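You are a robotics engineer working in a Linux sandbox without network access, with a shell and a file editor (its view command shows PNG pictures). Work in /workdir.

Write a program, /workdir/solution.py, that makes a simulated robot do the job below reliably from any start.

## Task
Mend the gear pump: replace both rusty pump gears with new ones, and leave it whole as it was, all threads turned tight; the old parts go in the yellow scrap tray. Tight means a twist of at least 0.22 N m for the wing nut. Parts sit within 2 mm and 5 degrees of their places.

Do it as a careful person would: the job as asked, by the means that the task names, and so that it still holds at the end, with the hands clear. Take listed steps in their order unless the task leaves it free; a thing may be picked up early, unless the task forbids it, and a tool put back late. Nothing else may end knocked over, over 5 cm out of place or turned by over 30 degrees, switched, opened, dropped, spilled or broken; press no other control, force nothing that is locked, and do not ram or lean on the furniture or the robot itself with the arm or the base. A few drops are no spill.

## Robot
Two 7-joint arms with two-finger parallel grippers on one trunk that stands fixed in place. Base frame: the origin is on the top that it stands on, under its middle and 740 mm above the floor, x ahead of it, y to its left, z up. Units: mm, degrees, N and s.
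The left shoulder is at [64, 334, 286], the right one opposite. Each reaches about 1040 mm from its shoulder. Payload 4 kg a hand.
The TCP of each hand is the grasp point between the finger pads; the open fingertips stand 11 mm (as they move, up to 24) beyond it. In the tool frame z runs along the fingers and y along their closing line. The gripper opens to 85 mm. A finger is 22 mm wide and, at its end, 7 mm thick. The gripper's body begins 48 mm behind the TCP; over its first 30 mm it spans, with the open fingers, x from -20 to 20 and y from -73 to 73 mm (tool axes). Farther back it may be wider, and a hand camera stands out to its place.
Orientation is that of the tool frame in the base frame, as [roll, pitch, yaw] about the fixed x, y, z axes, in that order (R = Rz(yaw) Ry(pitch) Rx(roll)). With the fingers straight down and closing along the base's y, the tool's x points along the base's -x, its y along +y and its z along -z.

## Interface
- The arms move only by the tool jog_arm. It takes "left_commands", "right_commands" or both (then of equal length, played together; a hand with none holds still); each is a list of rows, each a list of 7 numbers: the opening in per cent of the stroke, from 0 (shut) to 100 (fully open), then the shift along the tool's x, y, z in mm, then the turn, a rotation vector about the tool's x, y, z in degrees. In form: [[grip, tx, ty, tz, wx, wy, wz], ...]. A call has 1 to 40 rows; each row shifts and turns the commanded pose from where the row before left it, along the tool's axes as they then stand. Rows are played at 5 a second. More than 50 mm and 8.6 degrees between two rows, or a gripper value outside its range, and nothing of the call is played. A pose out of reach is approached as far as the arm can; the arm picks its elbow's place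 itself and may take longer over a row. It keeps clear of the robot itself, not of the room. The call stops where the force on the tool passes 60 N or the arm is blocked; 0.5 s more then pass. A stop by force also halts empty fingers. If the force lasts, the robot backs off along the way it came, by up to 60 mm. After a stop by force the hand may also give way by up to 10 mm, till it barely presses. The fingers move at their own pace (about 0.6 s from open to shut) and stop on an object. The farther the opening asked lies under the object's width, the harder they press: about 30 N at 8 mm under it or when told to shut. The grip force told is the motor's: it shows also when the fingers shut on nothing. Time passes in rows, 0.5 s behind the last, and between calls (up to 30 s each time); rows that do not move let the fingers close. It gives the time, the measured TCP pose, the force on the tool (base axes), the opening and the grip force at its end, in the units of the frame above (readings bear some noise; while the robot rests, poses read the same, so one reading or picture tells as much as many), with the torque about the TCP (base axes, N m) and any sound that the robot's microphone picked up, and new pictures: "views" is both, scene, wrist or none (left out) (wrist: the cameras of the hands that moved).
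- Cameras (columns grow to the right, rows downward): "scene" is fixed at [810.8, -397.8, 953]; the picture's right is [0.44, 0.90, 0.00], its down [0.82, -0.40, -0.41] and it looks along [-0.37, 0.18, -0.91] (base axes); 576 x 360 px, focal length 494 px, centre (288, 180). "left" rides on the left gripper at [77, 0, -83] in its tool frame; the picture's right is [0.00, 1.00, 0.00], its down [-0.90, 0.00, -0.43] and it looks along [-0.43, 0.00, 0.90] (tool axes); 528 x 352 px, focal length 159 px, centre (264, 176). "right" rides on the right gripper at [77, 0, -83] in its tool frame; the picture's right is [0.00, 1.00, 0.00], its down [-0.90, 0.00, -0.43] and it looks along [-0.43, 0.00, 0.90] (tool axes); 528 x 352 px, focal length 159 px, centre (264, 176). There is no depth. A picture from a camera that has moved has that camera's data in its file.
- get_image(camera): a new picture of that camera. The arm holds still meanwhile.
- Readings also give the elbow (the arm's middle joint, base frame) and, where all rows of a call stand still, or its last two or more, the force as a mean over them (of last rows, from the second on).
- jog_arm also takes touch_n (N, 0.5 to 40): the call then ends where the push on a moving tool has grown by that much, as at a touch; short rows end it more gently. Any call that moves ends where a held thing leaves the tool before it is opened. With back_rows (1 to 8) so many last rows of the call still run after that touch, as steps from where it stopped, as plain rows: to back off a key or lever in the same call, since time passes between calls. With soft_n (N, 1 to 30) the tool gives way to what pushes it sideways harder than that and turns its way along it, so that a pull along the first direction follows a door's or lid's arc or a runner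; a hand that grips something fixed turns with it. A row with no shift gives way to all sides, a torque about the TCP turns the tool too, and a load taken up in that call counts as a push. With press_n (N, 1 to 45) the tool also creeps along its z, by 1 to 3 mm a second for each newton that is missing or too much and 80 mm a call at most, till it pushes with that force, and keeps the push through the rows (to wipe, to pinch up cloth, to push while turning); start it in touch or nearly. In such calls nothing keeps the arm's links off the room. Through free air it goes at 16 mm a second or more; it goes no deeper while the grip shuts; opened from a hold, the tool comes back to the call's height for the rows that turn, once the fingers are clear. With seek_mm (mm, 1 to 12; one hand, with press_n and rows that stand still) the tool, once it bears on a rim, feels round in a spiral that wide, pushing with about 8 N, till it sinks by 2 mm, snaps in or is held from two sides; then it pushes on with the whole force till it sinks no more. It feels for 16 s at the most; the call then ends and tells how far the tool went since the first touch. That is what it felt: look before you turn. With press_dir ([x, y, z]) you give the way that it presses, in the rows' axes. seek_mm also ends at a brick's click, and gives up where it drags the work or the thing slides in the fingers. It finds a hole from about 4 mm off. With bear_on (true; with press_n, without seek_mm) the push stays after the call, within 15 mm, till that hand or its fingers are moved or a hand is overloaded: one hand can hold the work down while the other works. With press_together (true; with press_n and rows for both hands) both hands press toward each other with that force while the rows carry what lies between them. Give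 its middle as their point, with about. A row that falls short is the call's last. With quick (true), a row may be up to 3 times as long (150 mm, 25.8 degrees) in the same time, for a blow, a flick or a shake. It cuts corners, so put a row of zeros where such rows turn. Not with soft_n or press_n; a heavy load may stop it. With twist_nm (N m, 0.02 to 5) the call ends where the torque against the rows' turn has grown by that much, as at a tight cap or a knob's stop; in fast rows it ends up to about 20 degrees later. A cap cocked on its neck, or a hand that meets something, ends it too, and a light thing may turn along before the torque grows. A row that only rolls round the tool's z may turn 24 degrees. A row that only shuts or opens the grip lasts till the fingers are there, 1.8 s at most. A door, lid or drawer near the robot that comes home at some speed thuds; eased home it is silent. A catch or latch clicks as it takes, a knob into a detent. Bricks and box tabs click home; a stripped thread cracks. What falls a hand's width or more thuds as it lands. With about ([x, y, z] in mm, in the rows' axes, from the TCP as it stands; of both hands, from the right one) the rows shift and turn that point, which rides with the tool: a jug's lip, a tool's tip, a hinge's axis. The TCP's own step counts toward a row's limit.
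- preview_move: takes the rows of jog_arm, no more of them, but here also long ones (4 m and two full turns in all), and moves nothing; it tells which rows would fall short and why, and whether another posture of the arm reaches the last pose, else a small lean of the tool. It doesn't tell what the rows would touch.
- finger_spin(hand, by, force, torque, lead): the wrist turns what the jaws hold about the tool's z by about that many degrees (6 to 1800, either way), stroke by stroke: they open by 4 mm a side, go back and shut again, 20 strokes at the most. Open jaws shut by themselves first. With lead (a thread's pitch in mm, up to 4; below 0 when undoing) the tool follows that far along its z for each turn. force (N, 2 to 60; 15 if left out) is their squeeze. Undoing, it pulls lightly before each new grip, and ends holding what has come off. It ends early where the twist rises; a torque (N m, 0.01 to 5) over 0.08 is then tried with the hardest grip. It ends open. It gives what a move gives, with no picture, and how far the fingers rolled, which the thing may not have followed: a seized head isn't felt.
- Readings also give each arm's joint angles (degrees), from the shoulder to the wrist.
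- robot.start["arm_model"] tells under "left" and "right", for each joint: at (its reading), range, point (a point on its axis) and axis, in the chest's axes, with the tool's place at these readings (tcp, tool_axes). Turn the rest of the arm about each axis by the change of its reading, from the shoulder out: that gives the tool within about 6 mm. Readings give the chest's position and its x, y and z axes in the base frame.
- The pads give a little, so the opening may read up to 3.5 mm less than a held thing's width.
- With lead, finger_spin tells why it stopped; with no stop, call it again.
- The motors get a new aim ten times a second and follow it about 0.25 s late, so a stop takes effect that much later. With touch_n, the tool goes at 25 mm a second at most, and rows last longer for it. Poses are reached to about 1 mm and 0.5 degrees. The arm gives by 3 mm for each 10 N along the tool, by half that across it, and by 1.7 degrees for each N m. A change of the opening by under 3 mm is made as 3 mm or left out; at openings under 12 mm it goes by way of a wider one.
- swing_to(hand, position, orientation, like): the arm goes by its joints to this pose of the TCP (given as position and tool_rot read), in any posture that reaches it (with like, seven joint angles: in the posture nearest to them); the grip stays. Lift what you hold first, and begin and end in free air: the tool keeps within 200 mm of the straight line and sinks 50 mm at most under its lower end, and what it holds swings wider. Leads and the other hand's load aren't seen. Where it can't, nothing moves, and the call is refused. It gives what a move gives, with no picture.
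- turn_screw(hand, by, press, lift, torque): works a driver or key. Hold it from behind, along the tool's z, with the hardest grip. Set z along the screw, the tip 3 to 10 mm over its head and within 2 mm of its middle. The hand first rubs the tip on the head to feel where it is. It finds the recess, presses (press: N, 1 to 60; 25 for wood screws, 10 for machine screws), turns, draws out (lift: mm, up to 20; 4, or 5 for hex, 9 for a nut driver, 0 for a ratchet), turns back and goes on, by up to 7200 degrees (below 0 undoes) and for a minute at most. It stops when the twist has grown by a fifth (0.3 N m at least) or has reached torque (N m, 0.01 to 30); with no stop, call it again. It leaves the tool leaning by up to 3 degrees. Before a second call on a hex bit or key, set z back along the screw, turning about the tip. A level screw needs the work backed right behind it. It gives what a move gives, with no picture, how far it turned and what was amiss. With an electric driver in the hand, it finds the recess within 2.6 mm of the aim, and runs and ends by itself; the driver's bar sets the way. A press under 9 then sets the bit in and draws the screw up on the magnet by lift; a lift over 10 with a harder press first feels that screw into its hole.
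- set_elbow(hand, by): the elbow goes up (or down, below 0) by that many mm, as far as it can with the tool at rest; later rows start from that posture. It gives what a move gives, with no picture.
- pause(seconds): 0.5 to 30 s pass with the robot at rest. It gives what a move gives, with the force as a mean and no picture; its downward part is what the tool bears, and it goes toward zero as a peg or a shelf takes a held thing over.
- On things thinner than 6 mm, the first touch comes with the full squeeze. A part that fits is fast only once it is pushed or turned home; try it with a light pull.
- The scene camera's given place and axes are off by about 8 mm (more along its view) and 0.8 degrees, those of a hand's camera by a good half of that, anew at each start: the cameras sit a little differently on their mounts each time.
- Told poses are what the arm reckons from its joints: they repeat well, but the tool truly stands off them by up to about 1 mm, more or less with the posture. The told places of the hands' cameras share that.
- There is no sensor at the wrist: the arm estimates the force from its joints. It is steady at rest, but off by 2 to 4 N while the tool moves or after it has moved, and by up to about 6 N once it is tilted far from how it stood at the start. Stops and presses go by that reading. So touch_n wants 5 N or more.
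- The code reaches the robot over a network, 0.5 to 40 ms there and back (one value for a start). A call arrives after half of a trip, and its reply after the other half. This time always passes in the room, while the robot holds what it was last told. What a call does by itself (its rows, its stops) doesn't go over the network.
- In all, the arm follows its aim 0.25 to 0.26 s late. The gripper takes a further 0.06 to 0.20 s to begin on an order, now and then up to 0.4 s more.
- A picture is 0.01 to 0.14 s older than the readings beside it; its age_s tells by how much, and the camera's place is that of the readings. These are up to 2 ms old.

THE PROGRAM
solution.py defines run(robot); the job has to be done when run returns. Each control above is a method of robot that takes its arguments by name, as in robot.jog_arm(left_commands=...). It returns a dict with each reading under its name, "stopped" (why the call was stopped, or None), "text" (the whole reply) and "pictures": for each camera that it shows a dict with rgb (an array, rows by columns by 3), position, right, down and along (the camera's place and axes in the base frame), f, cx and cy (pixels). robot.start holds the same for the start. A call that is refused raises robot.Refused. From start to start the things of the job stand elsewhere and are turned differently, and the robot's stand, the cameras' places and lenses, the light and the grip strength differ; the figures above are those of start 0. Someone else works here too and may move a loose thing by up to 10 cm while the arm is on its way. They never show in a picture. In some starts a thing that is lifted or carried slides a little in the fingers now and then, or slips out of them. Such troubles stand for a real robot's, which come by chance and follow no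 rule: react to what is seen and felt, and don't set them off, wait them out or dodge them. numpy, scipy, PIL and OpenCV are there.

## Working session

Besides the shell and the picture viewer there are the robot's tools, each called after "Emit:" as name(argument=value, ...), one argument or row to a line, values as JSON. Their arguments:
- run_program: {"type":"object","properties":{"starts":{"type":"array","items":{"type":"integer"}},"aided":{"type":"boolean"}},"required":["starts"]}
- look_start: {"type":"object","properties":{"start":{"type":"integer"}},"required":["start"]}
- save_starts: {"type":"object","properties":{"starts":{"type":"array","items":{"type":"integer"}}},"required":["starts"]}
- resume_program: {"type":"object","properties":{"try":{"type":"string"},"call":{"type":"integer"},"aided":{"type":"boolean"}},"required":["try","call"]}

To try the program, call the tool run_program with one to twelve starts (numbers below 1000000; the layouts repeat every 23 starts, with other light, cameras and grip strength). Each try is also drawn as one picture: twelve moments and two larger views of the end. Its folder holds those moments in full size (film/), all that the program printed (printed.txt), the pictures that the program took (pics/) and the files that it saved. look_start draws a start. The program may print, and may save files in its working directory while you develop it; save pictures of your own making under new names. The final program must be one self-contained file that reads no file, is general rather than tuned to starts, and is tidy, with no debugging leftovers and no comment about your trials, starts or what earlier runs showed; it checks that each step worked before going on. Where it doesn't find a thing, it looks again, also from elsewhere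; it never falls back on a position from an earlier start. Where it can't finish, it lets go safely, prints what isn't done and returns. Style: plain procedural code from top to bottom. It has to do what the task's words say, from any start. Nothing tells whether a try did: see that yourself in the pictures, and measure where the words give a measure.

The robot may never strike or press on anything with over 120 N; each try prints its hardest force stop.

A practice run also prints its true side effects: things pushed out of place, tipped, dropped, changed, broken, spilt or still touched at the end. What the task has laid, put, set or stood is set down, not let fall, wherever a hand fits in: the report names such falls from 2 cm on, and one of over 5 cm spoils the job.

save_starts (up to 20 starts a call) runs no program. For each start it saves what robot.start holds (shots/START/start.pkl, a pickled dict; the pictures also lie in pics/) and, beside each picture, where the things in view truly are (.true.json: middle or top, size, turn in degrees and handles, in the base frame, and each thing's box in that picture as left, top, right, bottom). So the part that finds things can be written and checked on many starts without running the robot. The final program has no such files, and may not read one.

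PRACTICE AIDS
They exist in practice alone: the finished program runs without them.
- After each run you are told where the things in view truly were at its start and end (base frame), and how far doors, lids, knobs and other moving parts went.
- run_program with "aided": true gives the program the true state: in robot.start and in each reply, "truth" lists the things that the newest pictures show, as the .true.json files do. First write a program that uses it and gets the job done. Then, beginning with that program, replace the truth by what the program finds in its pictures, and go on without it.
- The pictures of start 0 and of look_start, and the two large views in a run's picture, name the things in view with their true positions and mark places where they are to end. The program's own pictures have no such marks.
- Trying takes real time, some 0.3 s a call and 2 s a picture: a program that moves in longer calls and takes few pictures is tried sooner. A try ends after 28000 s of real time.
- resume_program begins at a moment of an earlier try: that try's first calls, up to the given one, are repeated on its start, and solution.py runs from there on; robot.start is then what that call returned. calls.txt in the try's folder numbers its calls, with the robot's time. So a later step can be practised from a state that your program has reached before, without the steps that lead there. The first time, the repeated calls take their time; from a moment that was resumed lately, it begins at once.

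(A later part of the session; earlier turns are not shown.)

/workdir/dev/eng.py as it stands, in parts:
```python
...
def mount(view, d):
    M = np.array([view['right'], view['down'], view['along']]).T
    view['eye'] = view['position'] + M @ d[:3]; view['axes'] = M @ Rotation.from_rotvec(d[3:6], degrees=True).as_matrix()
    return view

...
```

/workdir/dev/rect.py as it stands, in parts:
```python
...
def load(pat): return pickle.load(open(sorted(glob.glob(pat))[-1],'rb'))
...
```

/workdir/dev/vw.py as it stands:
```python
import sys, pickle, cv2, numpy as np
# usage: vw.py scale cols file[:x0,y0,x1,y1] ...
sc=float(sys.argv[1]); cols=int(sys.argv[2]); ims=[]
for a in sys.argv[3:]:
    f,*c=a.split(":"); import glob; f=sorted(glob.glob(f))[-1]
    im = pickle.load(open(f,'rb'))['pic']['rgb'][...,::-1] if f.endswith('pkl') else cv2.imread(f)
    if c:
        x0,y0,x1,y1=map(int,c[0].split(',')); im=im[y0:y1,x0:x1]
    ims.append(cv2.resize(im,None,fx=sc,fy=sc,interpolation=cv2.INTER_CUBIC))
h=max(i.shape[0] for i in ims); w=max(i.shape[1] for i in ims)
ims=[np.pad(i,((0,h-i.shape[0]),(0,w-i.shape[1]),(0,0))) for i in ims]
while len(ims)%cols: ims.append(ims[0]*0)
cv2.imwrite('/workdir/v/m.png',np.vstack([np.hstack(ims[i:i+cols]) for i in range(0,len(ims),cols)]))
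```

```bash
cd /workdir
cat > dev/main.py <<'EOF'
"""Mends the gear pump with the right hand: wing nuts, cover and wear plate off, rusty gears
into the tray, new gears in, plate and cover back on, nuts tight.

A part's pose is [x, y, height of its foot, yaw]. The hand's pose is [x, y, z, yaw, lean, tip]
of its pinch point, with the fingers straight down at zero lean and tip. Places on a level
plane and pixels are complex numbers.
"""
import cv2
import numpy as np
from scipy.optimize import least_squares, minimize
from scipy.spatial.transform import Rotation

TOP = 12.           # height of the board's top
OVER = 114.         # a carried part's foot clears the pump at this height
HOVER = 130.        # and the empty hand at this one
PINCH = 16.         # the pinch point lies this far beyond the TCP
STUD, SHAFT = 43., 15.      # studs and gear shafts, from the pump's middle
GEAR_SEAT, PLATE_SEAT, COVER_SEAT, NUT_SEAT, STUD_MOUTH = 31., 60., 68., 86., 94.
RAIL_TOP, TRAY_FLOOR, TRAY_RIM = 22., 16., 40.
LEAD = 1.25 / 360   # mm of thread for each degree
THREAD = (STUD_MOUTH - NUT_SEAT) / LEAD
SHOULDER, WRIST = np.array([62., -335., 286.]), 325.

hand = {}           # the last reply, the pose aimed at, the opening asked and the camera's mount
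scene = {}          # the poses of the pump and the board, the tray's middle and the list of parts


class Mishap(Exception):
    """A step went wrong and may be tried again."""


class Unfinished(Exception):
    """The job cannot go on."""


# ---------------------------------------------------------------- shapes

def circle(radius, x=0.):
    return x + radius * np.exp(2j * np.pi * np.arange(40) / 40)


def oblong(length, width, radius=0., x=0.):
    arc = radius * np.exp(.5j * np.pi * np.linspace(0, 1, 8))
    corner = length / 2 - radius + 1j * (width / 2 - radius)
    corners = (corner, -corner.conjugate(), -corner, corner.conjugate())
    return x + np.concatenate([c + arc * 1j ** k for k, c in enumerate(corners)])


def teeth():
    tooth = np.array([12.25 - 1.95j, 16.2 - .5j, 16.2 + .5j, 12.25 + 1.95j])
    return np.concatenate([tooth * np.exp(1j * np.pi * k / 6) for k in range(12)])


def edge(outline, z, count, foot=False):
    """Points on a level outline: rows of place, height, direction, and whether seen only from outside."""
    run = np.r_[0, np.cumsum(np.abs(np.roll(outline, -1) - outline))]
    at = (np.arange(count) + .5) * run[-1] / count
    before, here, after = (np.interp(at + d, run[:-1], outline, period=run[-1]) for d in (-.4, 0, .4))
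    return np.c_[here, np.full(count, z), (after - before) / np.abs(after - before), np.full(count, foot)]


def slab(outline, height, count):
    return np.vstack([edge(outline, height, count), edge(outline, 0, count, True)])


BOARD = edge(oblong(679, 298), 0, 300)
BASE = slab(oblong(150, 104.3), 15, 170)
WHOLE = np.vstack([BASE] + [edge(circle(7.7, x), 84, 30) for x in (-STUD, STUD)])

# model: its edges; period: the turn that leaves it alike; pinch: grip height over its foot;
# width: the opening on it; gape: the opening to pass it; sure: the score that tells it is there
GEAR = dict(model=np.vstack([edge(teeth(), 29, 132), edge(circle(4.75), 49, 26)]),
            period=30, height=49, pinch=41, width=12, gape=28, sure=.22)
NUT = dict(model=np.vstack([edge(circle(7.7), 10, 40), edge(circle(4), 10, 22)]
                           + [edge(oblong(6, 4, x=x), 20.8, 16) for x in (-14, 14)]),
           period=180, height=22, pinch=10, width=16, gape=32, sure=.3)
PLATE = dict(model=np.vstack([slab(oblong(113.3, 55.4, 27.7), 6.7, 100)]
                             + [edge(circle(r, x), 6.7, 20) for r, x in ((4, -STUD), (6, -SHAFT), (6, SHAFT), (4, STUD))]),
             period=180, height=8, pinch=4, width=56, gape=75, sure=.25)
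COVER = dict(model=np.vstack([slab(oblong(107.8, 49.5, 24.7), 16.8, 100)]
                             + [edge(circle(4.2, x), 17, 20) for x in (-STUD, STUD)]),
             period=180, height=21, pinch=8, width=50, gape=70, sure=.25)


def spot(pose):
    return complex(pose[0], pose[1])


def heading(yaw):
    return np.exp(1j * np.radians(yaw))


def wrap(angle, period):
    return (angle + period / 2) % period - period / 2


def within(frame, offset, z, yaw=0.):
    """The pose at this offset and yaw in the axes of another pose, at height z."""
    xy = spot(frame) + offset * heading(frame[3])
    return np.array([xy.real, xy.imag, z, frame[3] + yaw])


def local(frame, xy):
    return (xy - spot(frame)) / heading(frame[3])


def grid(spans, steps):
    axes = [np.arange(-(span // step), span // step + 1) * step for span, step in zip(spans, steps)]
    return np.stack(np.meshgrid(*axes, indexing='ij'), -1).reshape(-1, len(axes))


# ---------------------------------------------------------------- seeing

def aimed(view, mount):
    """The view with its camera's place and axes corrected for how it sits on its mount."""
    axes = np.array([view['right'], view['down'], view['along']]).T
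    return dict(view, eye=view['position'] + axes @ mount[:3],
                axes=axes @ Rotation.from_rotvec(mount[3:], degrees=True).as_matrix())


def look(robot):
    """A hand picture with its edge field: at each half pixel the edge's strength and twice its angle."""
    picture = robot.get_image(camera='right')['pictures']['right']
    rgb = cv2.resize(picture['rgb'], None, fx=2, fy=2, interpolation=cv2.INTER_CUBIC).astype(np.float32)
    level = np.log(cv2.GaussianBlur(rgb, (0, 0), 1.) + 40)
    gx, gy = cv2.Sobel(level, -1, 1, 0) / 4, cv2.Sobel(level, -1, 0, 1) / 4
    size = np.sqrt((gx * gx + gy * gy).mean(2)) + 1e-6
    field = np.dstack([(gy * gy - gx * gx).mean(2), -2 * (gx * gy).mean(2)]) / (size * (size + .08))[..., None]
    return aimed(dict(picture, field=field), hand['mount'])


def project(view, xy, z):
    x, y, z = xy.real - view['eye'][0], xy.imag - view['eye'][1], z - view['eye'][2]
    u, v, w = (x * a[0] + y * a[1] + z * a[2] for a in view['axes'].T)
    return (u + 1j * v) * (view['f'] / np.maximum(w, 1)) + complex(view['cx'] - .5, view['cy'] - .5)


def sample(image, pixels):
    return cv2.remap(image, pixels.real.astype(np.float32), pixels.imag.astype(np.float32), cv2.INTER_LINEAR)


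def level_map(middle, length, width, step):
    x, y = np.meshgrid(np.arange(-length / 2, length / 2, step), np.arange(-width / 2, width / 2, step))
    return middle + x + 1j * y


def colours(view, xy, z):
    """Redness, yellowness and lightness (as logarithms) at these places."""
    red, green, blue = np.moveaxis(np.log(sample(view['rgb'], project(view, xy, z)) + 4.), -1, 0)
    return np.dstack([red - green, green - blue, green])


def tints(view, xy, z):
    """The same, measured from the colour of the bare board in this view."""
    board = colours(view, spot(scene['board']) + level_map(0, 660, 280, 8) * heading(scene['board'][3]), TOP).reshape(-1, 3)
    wood = (board[:, 0] > .1) & (board[:, 0] < .45) & (board[:, 1] > .2) & (board[:, 1] < .8) & (board[:, 2] > 4)
    if wood.sum() < 20:
        raise Mishap('the board is not in view')
    return colours(view, xy, z) - np.median(board[wood], axis=0)


def blobs(mask, xy, least):
    """The places of each patch of the mask with at least so many cells, largest first."""
    _, labels, stats, _ = cv2.connectedComponentsWithStats(mask.astype(np.uint8))
    return [xy[labels == k] for k in np.argsort(-stats[:, 4]) if k and stats[k, 4] >= least]


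def placed(model, poses):
    turn = heading(poses[:, 3:])
    return model[:, 0] * turn + poses[:, :1] + 1j * poses[:, 1:2], model[:, 1].real + poses[:, 2:3], model[:, 2] * turn


def score(view, model, poses):
    """How well the picture's edges follow the model at each pose, from 0 to 1."""
    poses = np.atleast_2d(poses)
    if len(poses) > 200:
        return np.concatenate([score(view, model, poses[k:k + 200]) for k in range(0, len(poses), 200)])
    xy, z, way = placed(model, poses)
    pixels = project(view, xy, z)
    slope = (project(view, xy + way, z) - pixels) ** 2
    field = sample(view['field'], 2 * pixels + .5 + .5j)
    fit = (field[..., 0] * slope.real + field[..., 1] * slope.imag) / (np.abs(slope) + 1e-9)
    seen = (model[:, 3] == 0) | (((spot(view['eye']) - xy) / way).imag < 0)
    return (fit * seen).sum(1) / seen.sum(1)


def grid_steps(model, step):
    return step * np.array([1, 1, 1.5, 70 / np.abs(model[:, 0]).max()])


def best_of(view, model, poses, steps):
    """Refines the likeliest of these poses by shrinking steps; gives the best and its score."""
    best = poses[np.argsort(-score(view, model[::2], poses))[:8]]
    around = grid(steps > 0, [1] * 4) * steps
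    for share in (.6, .4, .25, .15, .08, .04):
        poses = (best[:, None] + share * around).reshape(-1, 4)
        marks = score(view, model, poses)
        best = poses[marks.reshape(len(best), -1).argmax(1) + np.arange(len(best)) * len(around)]
    return poses[marks.argmax()], marks.max()


def match(view, model, guess, reach, turn=0., rise=0., step=1.5):
    """The model's best pose within reach (mm), turn (degrees) and rise (mm) of the guess, and its score."""
    spans, steps = np.array([reach, reach, rise, turn]), grid_steps(model, step)
    return best_of(view, model, guess + grid(spans, steps), steps * (spans > 0))


def scan(view, part, middle, others):
    """The best upright pose of a part anywhere on the board around middle, away from the others."""
    xy = level_map(middle, 260, 320, 2)
    tint = tints(view, xy, TOP + part['model'][0, 1].real)
    odd = (np.abs(tint) > [.09, .15, .5]).any(2).astype(np.uint8)
    inside = local(scene['board'], xy)
    keep = (cv2.erode(odd, np.ones((3, 3))) > 0) & (np.abs(inside.real) < 350) & (np.abs(inside.imag) < 160)
    for other in others:
        keep &= np.abs(xy - spot(other)) > 15
    if not keep.any():
        return None, 0.
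    steps = grid_steps(part['model'], 2) * [1, 1, 0, 1]
    yaws = np.arange(0, part['period'], steps[3])
    poses = np.array([[p.real, p.imag, TOP, yaw] for p in xy[keep] for yaw in yaws])
    return best_of(view, part['model'], poses, steps)


def red_base(view):
    """The pump's pose from the red patches of a view from high up, and its score."""
    xy = level_map(spot(view['eye']), 900, 700, 2)
    found = [(None, 0.)]
    for patch in blobs(colours(view, xy, TOP + 15)[..., 0] > .55, xy, 1500)[:4]:
        (x, y), (length, width), yaw = cv2.minAreaRect(np.c_[patch.real, patch.imag].astype(np.float32))
        guess = np.array([x, y, TOP, wrap(yaw + 90 * (width > length), 180)])
        found.append(match(view, BASE, guess, 20, 6, 16, 2.5))
    return max(found, key=lambda f: f[1])


def calibrate(views, pump):
    """How the hand camera sits on its mount, and the pump's pose, from views of the whole pump."""
    fits = [match(view, WHOLE, pump, 20, 3, 16, 2.5)[0] for view in views]
    seen = [project(view, *placed(WHOLE, fit[None])[:2]) for view, fit in zip(views, fits)]

    def standing(values):
        return np.array([[values[6], values[7], TOP, values[8]]])

    def misses(values):
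        points = placed(WHOLE, standing(values))[:2]
        gaps = [project(aimed(view, values[:6]), *points) - pixels for view, pixels in zip(views, seen)]
        return np.r_[np.concatenate(gaps).view(float).ravel(), 3 * values[3:6]]

    rough = least_squares(misses, np.r_[hand['mount'], pump[[0, 1, 3]]], loss='soft_l1').x
    unit = np.array([1, 1, 1, .3, .3, .3, 1, 1, .5])

    def lack(change):
        values = rough + change * unit
        return -np.mean([score(aimed(view, values[:6]), WHOLE, standing(values)) for view in views])

    def slope(change):
        return np.array([lack(change + d) - lack(change - d) for d in .15 * np.eye(9)]) / .3

    best = minimize(lack, np.zeros(9), jac=slope, method='BFGS', options={'maxiter': 60})
    values = rough + best.x * unit
    return values[:6], standing(values)[0], -best.fun


# ---------------------------------------------------------------- moving

FLIP = Rotation.from_euler('y', 180, degrees=True)


def attitude(pose):
    return Rotation.from_euler('ZYX', pose[3:], degrees=True) * FLIP


def reading(name):
    return np.array(hand['reply']['right_' + name], float)


def measured():
    turned = Rotation.from_euler('xyz', reading('tool_rot'), degrees=True)
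    yaw, lean, tip = (turned * FLIP).as_euler('ZYX', degrees=True)
    return np.r_[reading('position') + turned.apply([0, 0, PINCH]), wrap(yaw + 135, 360) - 135, lean, tip]


def upright(xy, z, yaw=0., lean=0.):
    return np.array([xy.real, xy.imag, z, yaw, lean, 0.])


def in_reach(pose):
    return 260 < np.linalg.norm(pose[:3] - attitude(pose).apply([0, 0, WRIST]) - SHOULDER) < 722


def lean_for(places, yaw):
    """The least lean with which the hand reaches all these places (xy, z), or None."""
    for lean in sorted(range(-30, 31, 2), key=abs):
        if all(in_reach(upright(xy, z, yaw, lean)) for xy, z in places):
            return lean
    return None


def jog(robot, rows, goal, **options):
    """Plays rows that lead to goal; tells whether a touch or a twist ended them."""
    opening = hand['opening'] / .85
    hand['reply'] = robot.jog_arm(right_commands=[[opening, *map(float, row)] for row in rows], **options)
    stopped = hand['reply']['stopped']
    hand['aim'] = measured() if stopped else goal
    if stopped and (not options or 'left the tool' in stopped):
        raise Mishap(stopped)
    if np.linalg.norm((measured() - hand['aim'])[:3]) > 6:
        hand['aim'] = measured()
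        raise Mishap('the arm fell short of its aim')
    return bool(stopped)


def move(robot, goal, step=40., trim=.4, **options):
    """Goes straight to goal, making up for a share (trim) of the error that the hand now has."""
    start = hand['aim'] + trim * (measured() - hand['aim'])
    count = int(max(np.linalg.norm((goal - start)[:3]) / step, np.abs(goal - start)[3:].sum() / 7.5)) + 1
    poses = np.linspace(start, goal, count + 1)
    turns = [attitude(pose) for pose in poses]
    tcps = [pose[:3] - turn.apply([0, 0, PINCH]) for pose, turn in zip(poses, turns)]
    rows = [np.r_[turns[k].inv().apply(tcps[k + 1] - tcps[k]), (turns[k].inv() * turns[k + 1]).as_rotvec(degrees=True)]
            for k in range(count)]
    return any(jog(robot, rows[k:k + 40], poses[min(k + 40, count)], **options) for k in range(0, count, 40))


def raised(pose, by):
    return pose + [0, 0, by, 0, 0, 0]


def rise_to(robot, z, step=15.):
    if z > hand['aim'][2] + 1:
        move(robot, upright(spot(hand['aim']), z, *hand['aim'][3:5]), step)


def ease_down(robot, goal, **options):
    """Comes down on goal in short moves, each trimming the error of the last."""
    height = min(hand['aim'][2] - goal[2], 14)
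    return any(move(robot, raised(goal, height * share), step, .8, **options)
               for share, step in ((.9, 15), (.55, 3), (.25, 3), (0, 3)))


def grip(robot, opening):
    hand['opening'] = opening
    jog(robot, [np.zeros(6)], hand['aim'])


def roll(robot, by, lead=0., per=22.5, rest=0, **options):
    """Turns the upright hand about its axis, rising by lead for each degree."""
    count = int(np.ceil(abs(by) / per))
    rows = [np.array([0, 0, -lead, 0, 0, -1]) * by / count] * count + [np.zeros(6)] * rest
    return jog(robot, rows, hand['aim'] + [0, 0, lead * by, by, 0, 0], **options)


def travel(robot, xy, z=HOVER, yaw=0.):
    """Takes the empty hand over a place, leaning if it has to."""
    rise_to(robot, HOVER)
    lean = lean_for([(xy, z)], yaw)
    if lean is None:
        raise Mishap('a place is out of reach')
    move(robot, upright(xy, z, yaw, lean))


def holding():
    return hand['opening'] == 0 and reading('opening') > 3


# ---------------------------------------------------------------- finding things

def get_ready(robot):
    """Takes the left hand out of the way, and the right arm into a posture that rolls far."""
    turned = Rotation.from_euler('xyz', robot.start['left_tool_rot'], degrees=True)
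    parked = np.array([450., 170., 470.])
    shift = turned.inv().apply(parked - robot.start['left_position']) / 8
    reply = robot.jog_arm(left_commands=[[100, *map(float, shift), 0, 0, 0]] * 8)
    if np.linalg.norm(parked - reply['left_position']) > 40:
        raise Unfinished('the left hand does not get out of the way')
    hand['reply'] = robot.swing_to(hand='right', position=[500, -300, 300], orientation=[180, 0, 180],
                                   like=[-15, 30, -30, 95, 20, 65, 140])
    hand['aim'] = measured()


def survey(robot):
    """Finds the pump, calibrates the hand camera on it, and finds the board and the tray."""
    for xy in (500 - 230j, 400 - 350j, 560 - 100j, 350 - 100j):
        travel(robot, xy, 240, -90)
        overview = look(robot)
        pump, mark = red_base(overview)
        if mark > .2:
            break
    else:
        raise Unfinished('the pump is not found')
    views = [overview]
    for offset, yaw in ((-110, -90), (110, -90), (0, -90), (0, -180), (0, -270), (0, 0)):
        travel(robot, spot(within(pump, offset, 0)), HOVER, yaw)
        views.append(look(robot))
    hand['mount'], scene['pump'], mark = calibrate(views, np.r_[pump[:2], TOP, pump[3]])
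    if mark < .25:
        raise Mishap('the views of the pump do not agree')
    overview = aimed(overview, hand['mount'])
    scene['board'], mark = match(overview, BOARD, scene['pump'], 40, 3, step=2)
    if mark < .08:
        raise Mishap('the board is not found')
    if local(scene['board'], spot(scene['pump'])).imag < 0:
        scene['board'][3] += 180
    find_tray(overview)


def find_tray(view):
    xy = level_map(spot(scene['board']), 900, 500, 3)
    patches = blobs(tints(view, xy, TRAY_RIM)[..., 1] > .5, xy, 600)
    if not patches:
        raise Mishap('the tray is not found')
    scene['tray'] = patches[0].mean()


def overlook(robot):
    travel(robot, spot(scene['board']) - 35j, 240, -90)
    return look(robot)


def track_pump(view):
    """Measures the pump anew, as it stands loose on the board."""
    pose, mark = match(view, BASE, scene['pump'], 5, 3)
    if mark < .12:
        raise Mishap('the pump is not where it was')
    scene['pump'] = pose


def seat_pose(seat):
    return within(scene['pump'], *seat)


def alike(part):
    return [p['pose'] for p in scene['parts'] if p is not part and p['model'] is part['model'] and p['pose'] is not None]


def search(robot, part):
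    """Looks for a part around its last place, then all over the board."""
    places = [spot(within(scene['board'], x, 0)) for x in (0, 200, -200)]
    for xy in ([] if part['pose'] is None else [spot(part['pose'])]) + places:
        travel(robot, xy + 30, 150)
        pose, mark = scan(look(robot), part, xy, alike(part))
        if mark > part['sure']:
            part.update(pose=pose, seat=None)
            return
    raise Unfinished(f"the {part['name']} is not found")


def sight(robot, part, reach):
    """Measures a part that is expected under the hand; tells whether it is there."""
    view = look(robot)
    if part['seat']:
        track_pump(view)
        part['pose'] = seat_pose(part['seat'])
        return True
    pose, mark = match(view, part['model'], part['pose'], reach, min(part['period'] / 2, 35))
    if mark > part['sure']:
        part['pose'] = pose
    return mark > part['sure']


def bare_spot(robot, part):
    """A pose on the bare board, beside the pump, with room for the hand."""
    view = look(robot)
    xy = spot(scene['board']) + level_map(0, 620, 240, 2) * heading(scene['board'][3])
    odd = (np.abs(tints(view, xy, TOP)) > [.09, .15, .5]).any(2)
    room = 2 * cv2.distanceTransform(1 - odd.astype(np.uint8), cv2.DIST_L2, 5)
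    beside = local(scene['pump'], xy)
    good = (room > 24) & (np.abs(beside - beside.real.clip(-130, 60)) > 103) & (beside.real > -80)
    for other in scene['parts']:
        if other is not part and other['pose'] is not None and not other['seat']:
            good &= np.abs(xy - spot(other['pose'])) > 65
    if not good.any():
        raise Mishap('no bare place is in view')
    best = xy[good][np.abs(beside - 100j)[good].argmin()]
    return np.array([best.real, best.imag, TOP, 0.])


def tray_spot(robot):
    """A pose on the tray's floor, clear of its walls and of what lies in it."""
    view = look(robot)
    xy = level_map(scene['tray'], 400, 400, 2)
    yellow = (tints(view, xy, TRAY_FLOOR)[..., 1] > .4) & (tints(view, xy, TRAY_RIM)[..., 1] > .4)
    room = 2 * cv2.distanceTransform(yellow.astype(np.uint8), cv2.DIST_L2, 5)
    good = room > np.clip(room.max() - 1, 23, 29)
    if not good.any():
        raise Mishap('no room is seen in the tray')
    best = xy[good][np.abs(xy[good] - spot(SHOULDER)).argmin()]
    return np.array([best.real, best.imag, TRAY_FLOOR, 0.])


# ---------------------------------------------------------------- handling parts

def facing(yaw, period):
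    """The hand's yaws that suit a part turned so, the handiest first."""
    yaws = wrap(yaw, period) + period * np.arange(-12, 13)
    return sorted(yaws[(yaws > -285) & (yaws < 25)], key=abs)


def pick(robot, part, bound_for):
    """Takes a part between the fingers and notes how it sits there."""
    rise_to(robot, HOVER)
    hand['opening'] = part['gape']
    for _ in range(3):
        travel(robot, spot(part['pose']), yaw=facing(part['pose'][3], part['period'])[0])
        if sight(robot, part, 12):
            break
        search(robot, part)
    else:
        raise Mishap(f"the {part['name']} is not seen well")
    xy, foot = spot(part['pose']), part['pose'][2]
    yaw = facing(part['pose'][3], part['period'])[0]
    lean = lean_for([(p, z + part['pinch']) for p in (xy, bound_for) for z in (TOP, OVER)], yaw)
    if lean is None:
        raise Mishap(f"the {part['name']} is out of reach")
    move(robot, upright(xy, max(foot + part['height'] + 14, 108 * bool(part['seat'])), yaw, lean), 20)
    if not sight(robot, part, 3):
        raise Mishap(f"the {part['name']} has moved")
    yaw += wrap(part['pose'][3] - yaw, part['period'])
    if ease_down(robot, upright(spot(part['pose']), foot + part['pinch'], yaw, lean), touch_n=9):
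        raise Mishap(f"the fingers met something at the {part['name']}")
    grip(robot, 0)
    if abs(reading('opening') - part['width']) > 3:
        raise Mishap(f"the {part['name']} is not gripped well")
    here = measured()
    twist = wrap(part['pose'][3] - here[3], part['period']) if part['width'] < 20 else 0.
    part['hold'] = np.array([local(here, spot(part['pose'])).real, foot - here[2], twist])


def hand_for(part, pose):
    """The hand's pose that has the held part at this pose."""
    along, below, twist = part['hold']
    yaw = facing(pose[3] - twist, part['period'])[0]
    return upright(spot(pose) - along * heading(yaw), pose[2] - below, yaw, hand['aim'][4])


def carry(robot, part, goal):
    """Lifts the held part straight out and takes it over the goal."""
    level = OVER - part['hold'][1]
    rise_to(robot, min(hand['aim'][2] + 30, level), 5)
    rise_to(robot, level)
    part['seat'] = None
    move(robot, hand_for(part, np.r_[goal[:2], OVER, goal[3]]))


def check_hold(view, part):
    """Measures how far the held part has slid down or turned in the fingers."""
    here = measured()
    along, below, twist = part['hold']
    expected = within(here, along, here[2] + below - 2, twist)
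    pose, mark = match(view, part['model'], expected, 0, 14 * (part['width'] < 20), 7, 1)
    if mark > .15:
        part['hold'] = np.array([along, pose[2] - here[2], pose[3] - here[3]])


def lower(robot, part, goal, depth):
    """Lowers the held part till it bears; tells how high over the goal it stopped."""
    target = hand_for(part, goal)
    if not move(robot, raised(target, -depth), 2, 0, touch_n=8):
        raise Mishap(f"the {part['name']} met no support")
    return measured()[2] - target[2]


def release(robot, part, pose):
    """Lets go of a part that has been set down, and checks that it stays."""
    part['pose'] = pose
    grip(robot, part['gape'])
    part['hold'] = None
    rise_to(robot, pose[2] + part['height'] + 22, 10)
    found, mark = match(look(robot), part['model'], pose, 3, min(part['period'] / 2, 35))
    if mark > .6 * part['sure']:
        part['pose'] = found
    return mark > .6 * part['sure']


def set_down(robot, part, goal):
    """Sets the held part on a level support."""
    move(robot, raised(hand_for(part, goal), 14), 20)
    if lower(robot, part, goal, 9) > 7:
        raise Mishap(f"something is under the {part['name']}")
    if not release(robot, part, goal):
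        raise Mishap(f"the {part['name']} did not stay where it was set")


def park(robot, part):
    """Lays the held part aside: on its rails if it has any, else on the bare board."""
    if 'rails' in part:
        goal = within(scene['board'], part['rails'], RAIL_TOP)
        carry(robot, part, goal)
    else:
        carry(robot, part, within(scene['pump'], 40 + 90j, TOP))
        goal = bare_spot(robot, part)
        carry(robot, part, goal)
    set_down(robot, part, goal)


def scrap(robot, part):
    """Sets the held part in the tray."""
    carry(robot, part, np.array([scene['tray'].real - 20, scene['tray'].imag, 0, 0]))
    goal = tray_spot(robot)
    carry(robot, part, goal)
    set_down(robot, part, goal)


def fit(robot, part, seat, entry):
    """Lowers the held part into its seat in the pump, which it enters at the height entry."""
    carry(robot, part, seat_pose(seat))
    view = look(robot)
    track_pump(view)
    check_hold(view, part)
    ease_down(robot, raised(hand_for(part, seat_pose(seat)), entry + 3 - seat[1]))
    shifts = [0, 1, -1, 1j, -1j, 0, 0, 1.4 + 1.4j, -1.4 - 1.4j, 1.4 - 1.4j, -1.4 + 1.4j, 2.5, -2.5]
    twists = np.array([0, 0, 0, 0, 0, 1, -1, 0, 0, 0, 0, 0, 0]) * (6 if part['period'] == 30 else 1)
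    for attempt, (shift, twist) in enumerate(zip(shifts, twists)):
        goal = seat_pose((seat[0] + shift, seat[1], seat[2] + twist))
        if attempt:
            move(robot, raised(hand['aim'], 4), 3, 0)
            move(robot, raised(hand_for(part, goal), hand['aim'][2] - hand_for(part, goal)[2]), 3, .8)
        if lower(robot, part, goal, 8) < 3:
            break
    else:
        raise Mishap(f"the {part['name']} does not go into its seat")
    seen = release(robot, part, seat_pose(seat))
    if not seen:
        raise Mishap(f"the {part['name']} is not seen in its seat")
    part['seat'] = (seat[0], seat[1], part['pose'][3] - scene['pump'][3])


def recover(robot, part):
    """Leaves the hand empty and clear after a mishap."""
    if part['hold'] is not None and holding():
        return
    if part['hold'] is not None:
        part.update(pose=within(measured(), 0, TOP), hold=None, seat=None)
    grip(robot, max(part['gape'], float(reading('opening')) + 8))
    rise_to(robot, HOVER)


def persist(robot, part, step, *details):
    """Does a step with a part, starting it over after a mishap."""
    for attempt in range(6):
        try:
            if attempt:
                recover(robot, part)
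                if part['hold'] is not None:
                    park(robot, part)
            return step(robot, part, *details)
        except Mishap as mishap:
            print(f"{part['name']}: {mishap}")
    raise Unfinished(f"the {part['name']} could not be handled")


# ---------------------------------------------------------------- wing nuts

def clasp(robot, nut, yaw):
    """Grips a nut on its stud anew, with the hand at this yaw."""
    grip(robot, 50)
    if abs(yaw - hand['aim'][3]) > 10:
        roll(robot, yaw - hand['aim'][3])
    move(robot, upright(spot(seat_pose(nut['seat'])), NUT_SEAT + nut['out'] * LEAD + NUT['pinch'], yaw), 3, .5)
    grip(robot, 0)
    if abs(reading('opening') - NUT['width']) > 3:
        raise Mishap('the wing nut is not gripped well')


def come_to_nut(robot, nut, lowest):
    """Measures a nut on its stud and grips it, with the hand's yaw just above lowest."""
    rise_to(robot, HOVER)
    hand['opening'] = 50
    travel(robot, spot(seat_pose(nut['seat'])), HOVER + 8, lowest + 90)
    view = look(robot)
    track_pump(view)
    pose, mark = match(view, NUT['model'], seat_pose((nut['seat'][0], NUT_SEAT + nut['out'] * LEAD)), 1, 90, step=1)
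    if mark < .6 * NUT['sure']:
        raise Mishap('the wing nut is not seen on its stud')
    yaw = (pose[3] - lowest) % 180 + lowest
    goal = upright(spot(seat_pose(nut['seat'])), pose[2] + NUT['pinch'], yaw)
    move(robot, np.r_[goal[:2], hand['aim'][2], goal[3:]])
    if ease_down(robot, goal, touch_n=9):
        raise Mishap('the fingers met something at the wing nut')
    clasp(robot, nut, yaw)


def turn_nut(robot, nut, by, **options):
    """Turns the gripped nut along its thread, out if by is above zero; tells whether it met resistance."""
    before = hand['aim'][3]
    resisted = roll(robot, by, LEAD, **options)
    nut['out'] = max(nut['out'] + hand['aim'][3] - before, 0)
    return resisted


def comes_free(robot):
    """Pulls lightly on the gripped nut, and stays up if it follows."""
    height, force = measured()[2], reading('ft_force')[2]
    jog(robot, [[0, 0, -1.75, 0, 0, 0]] * 2 + [np.zeros(6)] * 2, raised(hand['aim'], 3.5))
    note('pull', measured()[2] - height, reading('ft_force')[2], force)
    if measured()[2] - height > 2 and reading('ft_force')[2] > -4:
        return True
    jog(robot, [[0, 0, 3.5, 0, 0, 0]], raised(hand['aim'], -3.5))
    return False


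def unscrew(robot, nut):
    """Turns a nut off its stud. Its last part goes in small steps, as a loose nut jams when turned on."""
    come_to_nut(robot, nut, -272)
    while THREAD - nut['out'] > 240:
        by = min(max(-90 - hand['aim'][3], 5), THREAD - 234 - nut['out'])
        if turn_nut(robot, nut, by, twist_nm=.6 if nut['out'] else 1.):
            raise Mishap('the wing nut resists')
        if hand['aim'][3] > -105:
            clasp(robot, nut, hand['aim'][3] - 180)
    for _ in range(40):
        turn_nut(robot, nut, 20, per=10, twist_nm=.6)
        if comes_free(robot):
            note('free at', nut['out'])
            nut['hold'] = np.array([0., -NUT['pinch'], 0.])
            return
        if hand['aim'][3] > 0:
            clasp(robot, nut, hand['aim'][3] - 180)
    raise Unfinished('a wing nut does not come off')


def snug(robot, nut):
    """Turns on by degrees till the nut bears firmly; tells whether it does."""
    twists = []
    for _ in range(45):
        twist = reading('ft_torque')[2]
        twists.append(float(twist))
        if twist > .62 and len(twists) > 1:
            note('snug', twists, hand['aim'][3], nut['out'])
            return True
        turn_nut(robot, nut, -.7 if twist > .35 else -1.5, rest=2)
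    note('not snug', twists)
    return False


def screw_on(robot, nut):
    """Turns a nut that rests on its stud down till it is tight."""
    come_to_nut(robot, nut, -160)
    move(robot, raised(hand['aim'], -1.5), 3, 0)
    for stroke in range(30):
        by = -185 - hand['aim'][3]
        if by < -1 and turn_nut(robot, nut, by, per=22.5 if nut['out'] > 500 else 10, twist_nm=.5) and snug(robot, nut):
            break
        if hand['aim'][3] < -170:
            if stroke == 1 and comes_free(robot):
                raise Mishap('the wing nut has not caught its thread')
            clasp(robot, nut, hand['aim'][3] + 180)
    else:
        raise Unfinished('a wing nut does not come tight')
    grip(robot, 50)
    rise_to(robot, HOVER, 10)
    view = look(robot)
    track_pump(view)
    pose, mark = match(view, NUT['model'], seat_pose((nut['seat'][0], NUT_SEAT + 3)), 0, 90, 6, 1)
    note('tight', pose, mark)
    if pose[2] > NUT_SEAT + 2.5:
        raise Unfinished('a wing nut is stuck above the cover')


# ---------------------------------------------------------------- the job

def take_off(robot, part):
    if 'out' in part and part['seat']:
        unscrew(robot, part)
    else:
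        pick(robot, part, spot(scene['pump']))
    park(robot, part)


def throw_out(robot, part):
    pick(robot, part, scene['tray'])
    scrap(robot, part)


def put_in(robot, part, seat, entry):
    pick(robot, part, spot(scene['pump']))
    fit(robot, part, seat, entry)


def new_part(name, kind, seat=None, **more):
    part = dict(kind, name=name, seat=seat, pose=seat and seat_pose(seat), hold=None, **more)
    scene['parts'].append(part)
    return part


def mend(robot):
    get_ready(robot)
    survey(robot)
    nuts = [new_part('wing nut', NUT, (x, NUT_SEAT, 0), out=0.) for x in (-STUD, STUD)]
    cover = new_part('cover', COVER, (0, COVER_SEAT, 0), rails=-165 + 74j)
    plate = new_part('wear plate', PLATE, (0, PLATE_SEAT, 0), rails=-165 - 10j)
    rusty = [new_part('rusty gear', GEAR, (x, GEAR_SEAT, 0)) for x in (-SHAFT, SHAFT)]
    fresh = [new_part('new gear', GEAR) for _ in range(2)]

    for gear in fresh:
        persist(robot, gear, search)
        offset = local(scene['board'], spot(gear['pose'])) - (cover['rails'] + plate['rails']) / 2
        if abs(offset.real) < 85 and abs(offset.imag) < 125:
            persist(robot, gear, take_off)
    for part in nuts + [cover, plate]:
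        persist(robot, part, take_off)
    for gear in rusty:
        persist(robot, gear, throw_out)

    persist(robot, fresh[0], put_in, (-SHAFT, GEAR_SEAT, 0), PLATE_SEAT)
    persist(robot, fresh[1], put_in, (SHAFT, GEAR_SEAT, 15 - fresh[0]['seat'][2]), PLATE_SEAT)
    persist(robot, plate, put_in, (0, PLATE_SEAT, 0), 100)
    persist(robot, cover, put_in, (0, COVER_SEAT, 0), 100)
    for nut, x in zip(nuts, (-STUD, STUD)):
        persist(robot, nut, put_in, (x, STUD_MOUTH, 0), 100)
        nut['out'] = THREAD
        persist(robot, nut, screw_on)
    travel(robot, spot(scene['pump']), 240)


def note(*words):
    pass


def run(robot):
    hand.update(reply=robot.start, opening=85., mount=np.zeros(6))
    hand['aim'] = measured()
    scene['parts'] = []
    try:
        mend(robot)
        print('The pump is mended.')
    except (Mishap, Unfinished) as reason:
        print('Not finished:', reason)
EOF
cat > dev/hook.py <<'EOF'


# ======== development hook (not part of the final program)
import pickle as _pk, inspect as _in, time as _tm
np.set_printoptions(precision=1, suppress=True, linewidth=220)
_L = open('log.txt', 'w'); _D = {'n': 0, 'truth': None}
def note(*w):
    print(f"{hand['reply']['t']:6.1f}", *[np.round(x, 2) if isinstance(x, float) else x for x in w], file=_L, flush=True)
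def _who():
    return '-'.join([f.function for f in _in.stack(0) if f.function in globals() and not f.function.startswith('_') and f.function not in ('run', 'mend', 'persist', 'look', 'jog', 'match', 'note')][:2][::-1])
class _Proxy:
    def __init__(s, r): s.r = r; s.start = r.start; s.Refused = r.Refused
    def __getattr__(s, k): return getattr(s.r, k)
    def get_image(s, camera):
        q = s.r.get_image(camera=camera); _D['n'] += 1; _D['truth'] = q.get('truth')
        st = {'scene': {k: v for k, v in scene.items()}, 'mount': hand['mount'], 'aim': hand['aim']}
        _pk.dump({'pic': q['pictures'][camera], 'r': {k: v for k, v in hand['reply'].items() if k != 'pictures'}, 'truth': q.get('truth'), 'state': st}, open(f"s{_D['n']:03d}_{_who()}.pkl", 'wb'))
        return q
    def jog_arm(s, **k):
        q = s.r.jog_arm(**k)
        ex = [l for l in q['text'].split('\n') if not l.startswith(('left_', 'right_', 'chest', 't:', 'right joints allow', 'left joints allow'))]
        if ex: note('  jog', _who(), q['right_position'], q['right_ft_force'], q['right_ft_torque'][2], q['right_opening'], str(ex)[:170])
        if 'after' in _D: _D['after'](s.r, q, k)
        return q
_best_of = best_of
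def best_of(view, model, poses, steps):
    t0 = _tm.process_time(); pose, mark = _best_of(view, model, poses, steps)
    names = {id(GEAR['model']): 'gear', id(NUT['model']): 'wing', id(PLATE['model']): 'plate', id(COVER['model']): 'cover', id(BASE): 'body', id(BOARD): 'board'}
    n = names.get(id(model)); err = ''
    if n and _D['truth']:
        c = [t for t in _D['truth'] if n in t['name'] and (n != 'gear' or t['name'].endswith('gear')) and 'foot_top_z' in t]
        if c:
            t = min(c, key=lambda t: abs(spot(t['centre']) - spot(pose)))
            err = f"err {pose[0]-t['centre'][0]:.1f} {pose[1]-t['centre'][1]:.1f} {pose[2]-t['foot_top_z'][0]:.1f} {wrap(pose[3]-t['yaw'], 30 if n == 'gear' else 180):.1f}" + (f" tilt {t['tilt']}" if t['tilt'] else '')
    if n: note(f"s{_D['n']:03d}", _who().replace('-best_of', ''), n, pose, f'{mark:.2f}', err, f'{_tm.process_time()-t0:.1f}s' if _tm.process_time() - t0 > 1 else '')
    return pose, mark
_calibrate = calibrate
def calibrate(v, p):
    r = _calibrate(v, p); note('cal', np.round(r[0], 2).tolist(), np.round(r[1], 2).tolist(), r[2]); return r
_lower = lower
def lower(robot, part, goal, depth):
    e = (measured() - hand_for(part, goal)); r = _lower(robot, part, goal, depth)
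    note('LOWER', part['name'], 'off', e[[0, 1, 3]], 'then', (measured() - hand_for(part, goal))[:2], 'short', float(r), 'hold', part['hold'], 'F', reading('ft_force')); return r
_persist = persist
def persist(robot, part, step, *d):
    note('==', step.__name__, part['name']); return _persist(robot, part, step, *d)
_recover = recover
def recover(robot, part):
    note('!! recover', part['name'], measured(), reading('opening')); return _recover(robot, part)
_run = run
def run(robot):
    _run(_Proxy(robot)); print('t', hand['reply']['t'])
EOF
cat > dev/mk.sh <<'EOF'
cd /workdir; cat dev/main.py dev/hook.py "$@" > solution.py; python -m py_compile solution.py
EOF
sh dev/mk.sh; python -m pyflakes dev/main.py 2>&1 | head
```

```text
python3.13: No module named pyflakes
```

Emit:
run_program(
  starts=[8],
  aided=true,
)

```text
start 8: the program ran to its end; ended at 448 s after 311 calls; force stops 0; side effects: none; picture: runs/016_start8/film.png
truly, at the start (base frame, mm): new pump gear middle [625.0, -334.0, 37.0], turned 6.0 degrees; new pump gear middle [591.0, -246.0, 37.0], turned 98.0 degrees; bronze wear plate middle [475.0, -183.0, 64.0], turned 0.0 degrees; red pump cover middle [475.0, -183.0, 79.0], turned 0.0 degrees; wing nut middle [432.0, -183.0, 97.0], turned 0.0 degrees; wing nut middle [518.0, -183.0, 97.0], turned 0.0 degrees; scrap top [690.0, -140.0, 16.0], turned 0.0 degrees; gear pump leaflet middle [373.0, 98.0, 133.0], turned 0.0 degrees; red pump body middle [475.0, -183.0, 56.0], turned 0.0 degrees; yellow scrap tray middle [690.0, -140.0, 26.0], turned 0.0 degrees; gear pump job board middle [475.0, -195.0, 11.0], turned 0.0 degrees
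truly, at the end (base frame, mm): new pump gear middle [624.0, -334.0, 37.0], turned 6.0 degrees; new pump gear middle [656.0, -237.0, 29.0], turned 139.0 degrees; bronze wear plate middle [307.0, -204.0, 26.0], turned 0.0 degrees; red pump cover middle [309.0, -120.0, 33.0], turned 0.0 degrees; wing nut middle [474.0, -78.0, 23.0], turned 172.0 degrees; wing nut middle [407.0, -78.0, 23.0], turned 168.0 degrees; rusty pump gear middle [645.0, -170.0, 41.0], turned 1.0 degrees; rusty pump gear middle [644.0, -124.0, 41.0], turned 15.0 degrees; scrap top [689.0, -140.0, 16.0], turned 0.0 degrees; red pump body middle [474.0, -184.0, 56.0], turned 0.0 degrees; gear pump job board middle [474.0, -195.0, 11.0], turned 0.0 degrees; gear pump leaflet middle [373.0, 98.0, 133.0], turned 0.0 degrees; yellow scrap tray middle [689.0, -140.0, 26.0], turned 0.0 degrees
new gear: the new gear has moved
Not finished: the new gear is not found
t 447.7
```

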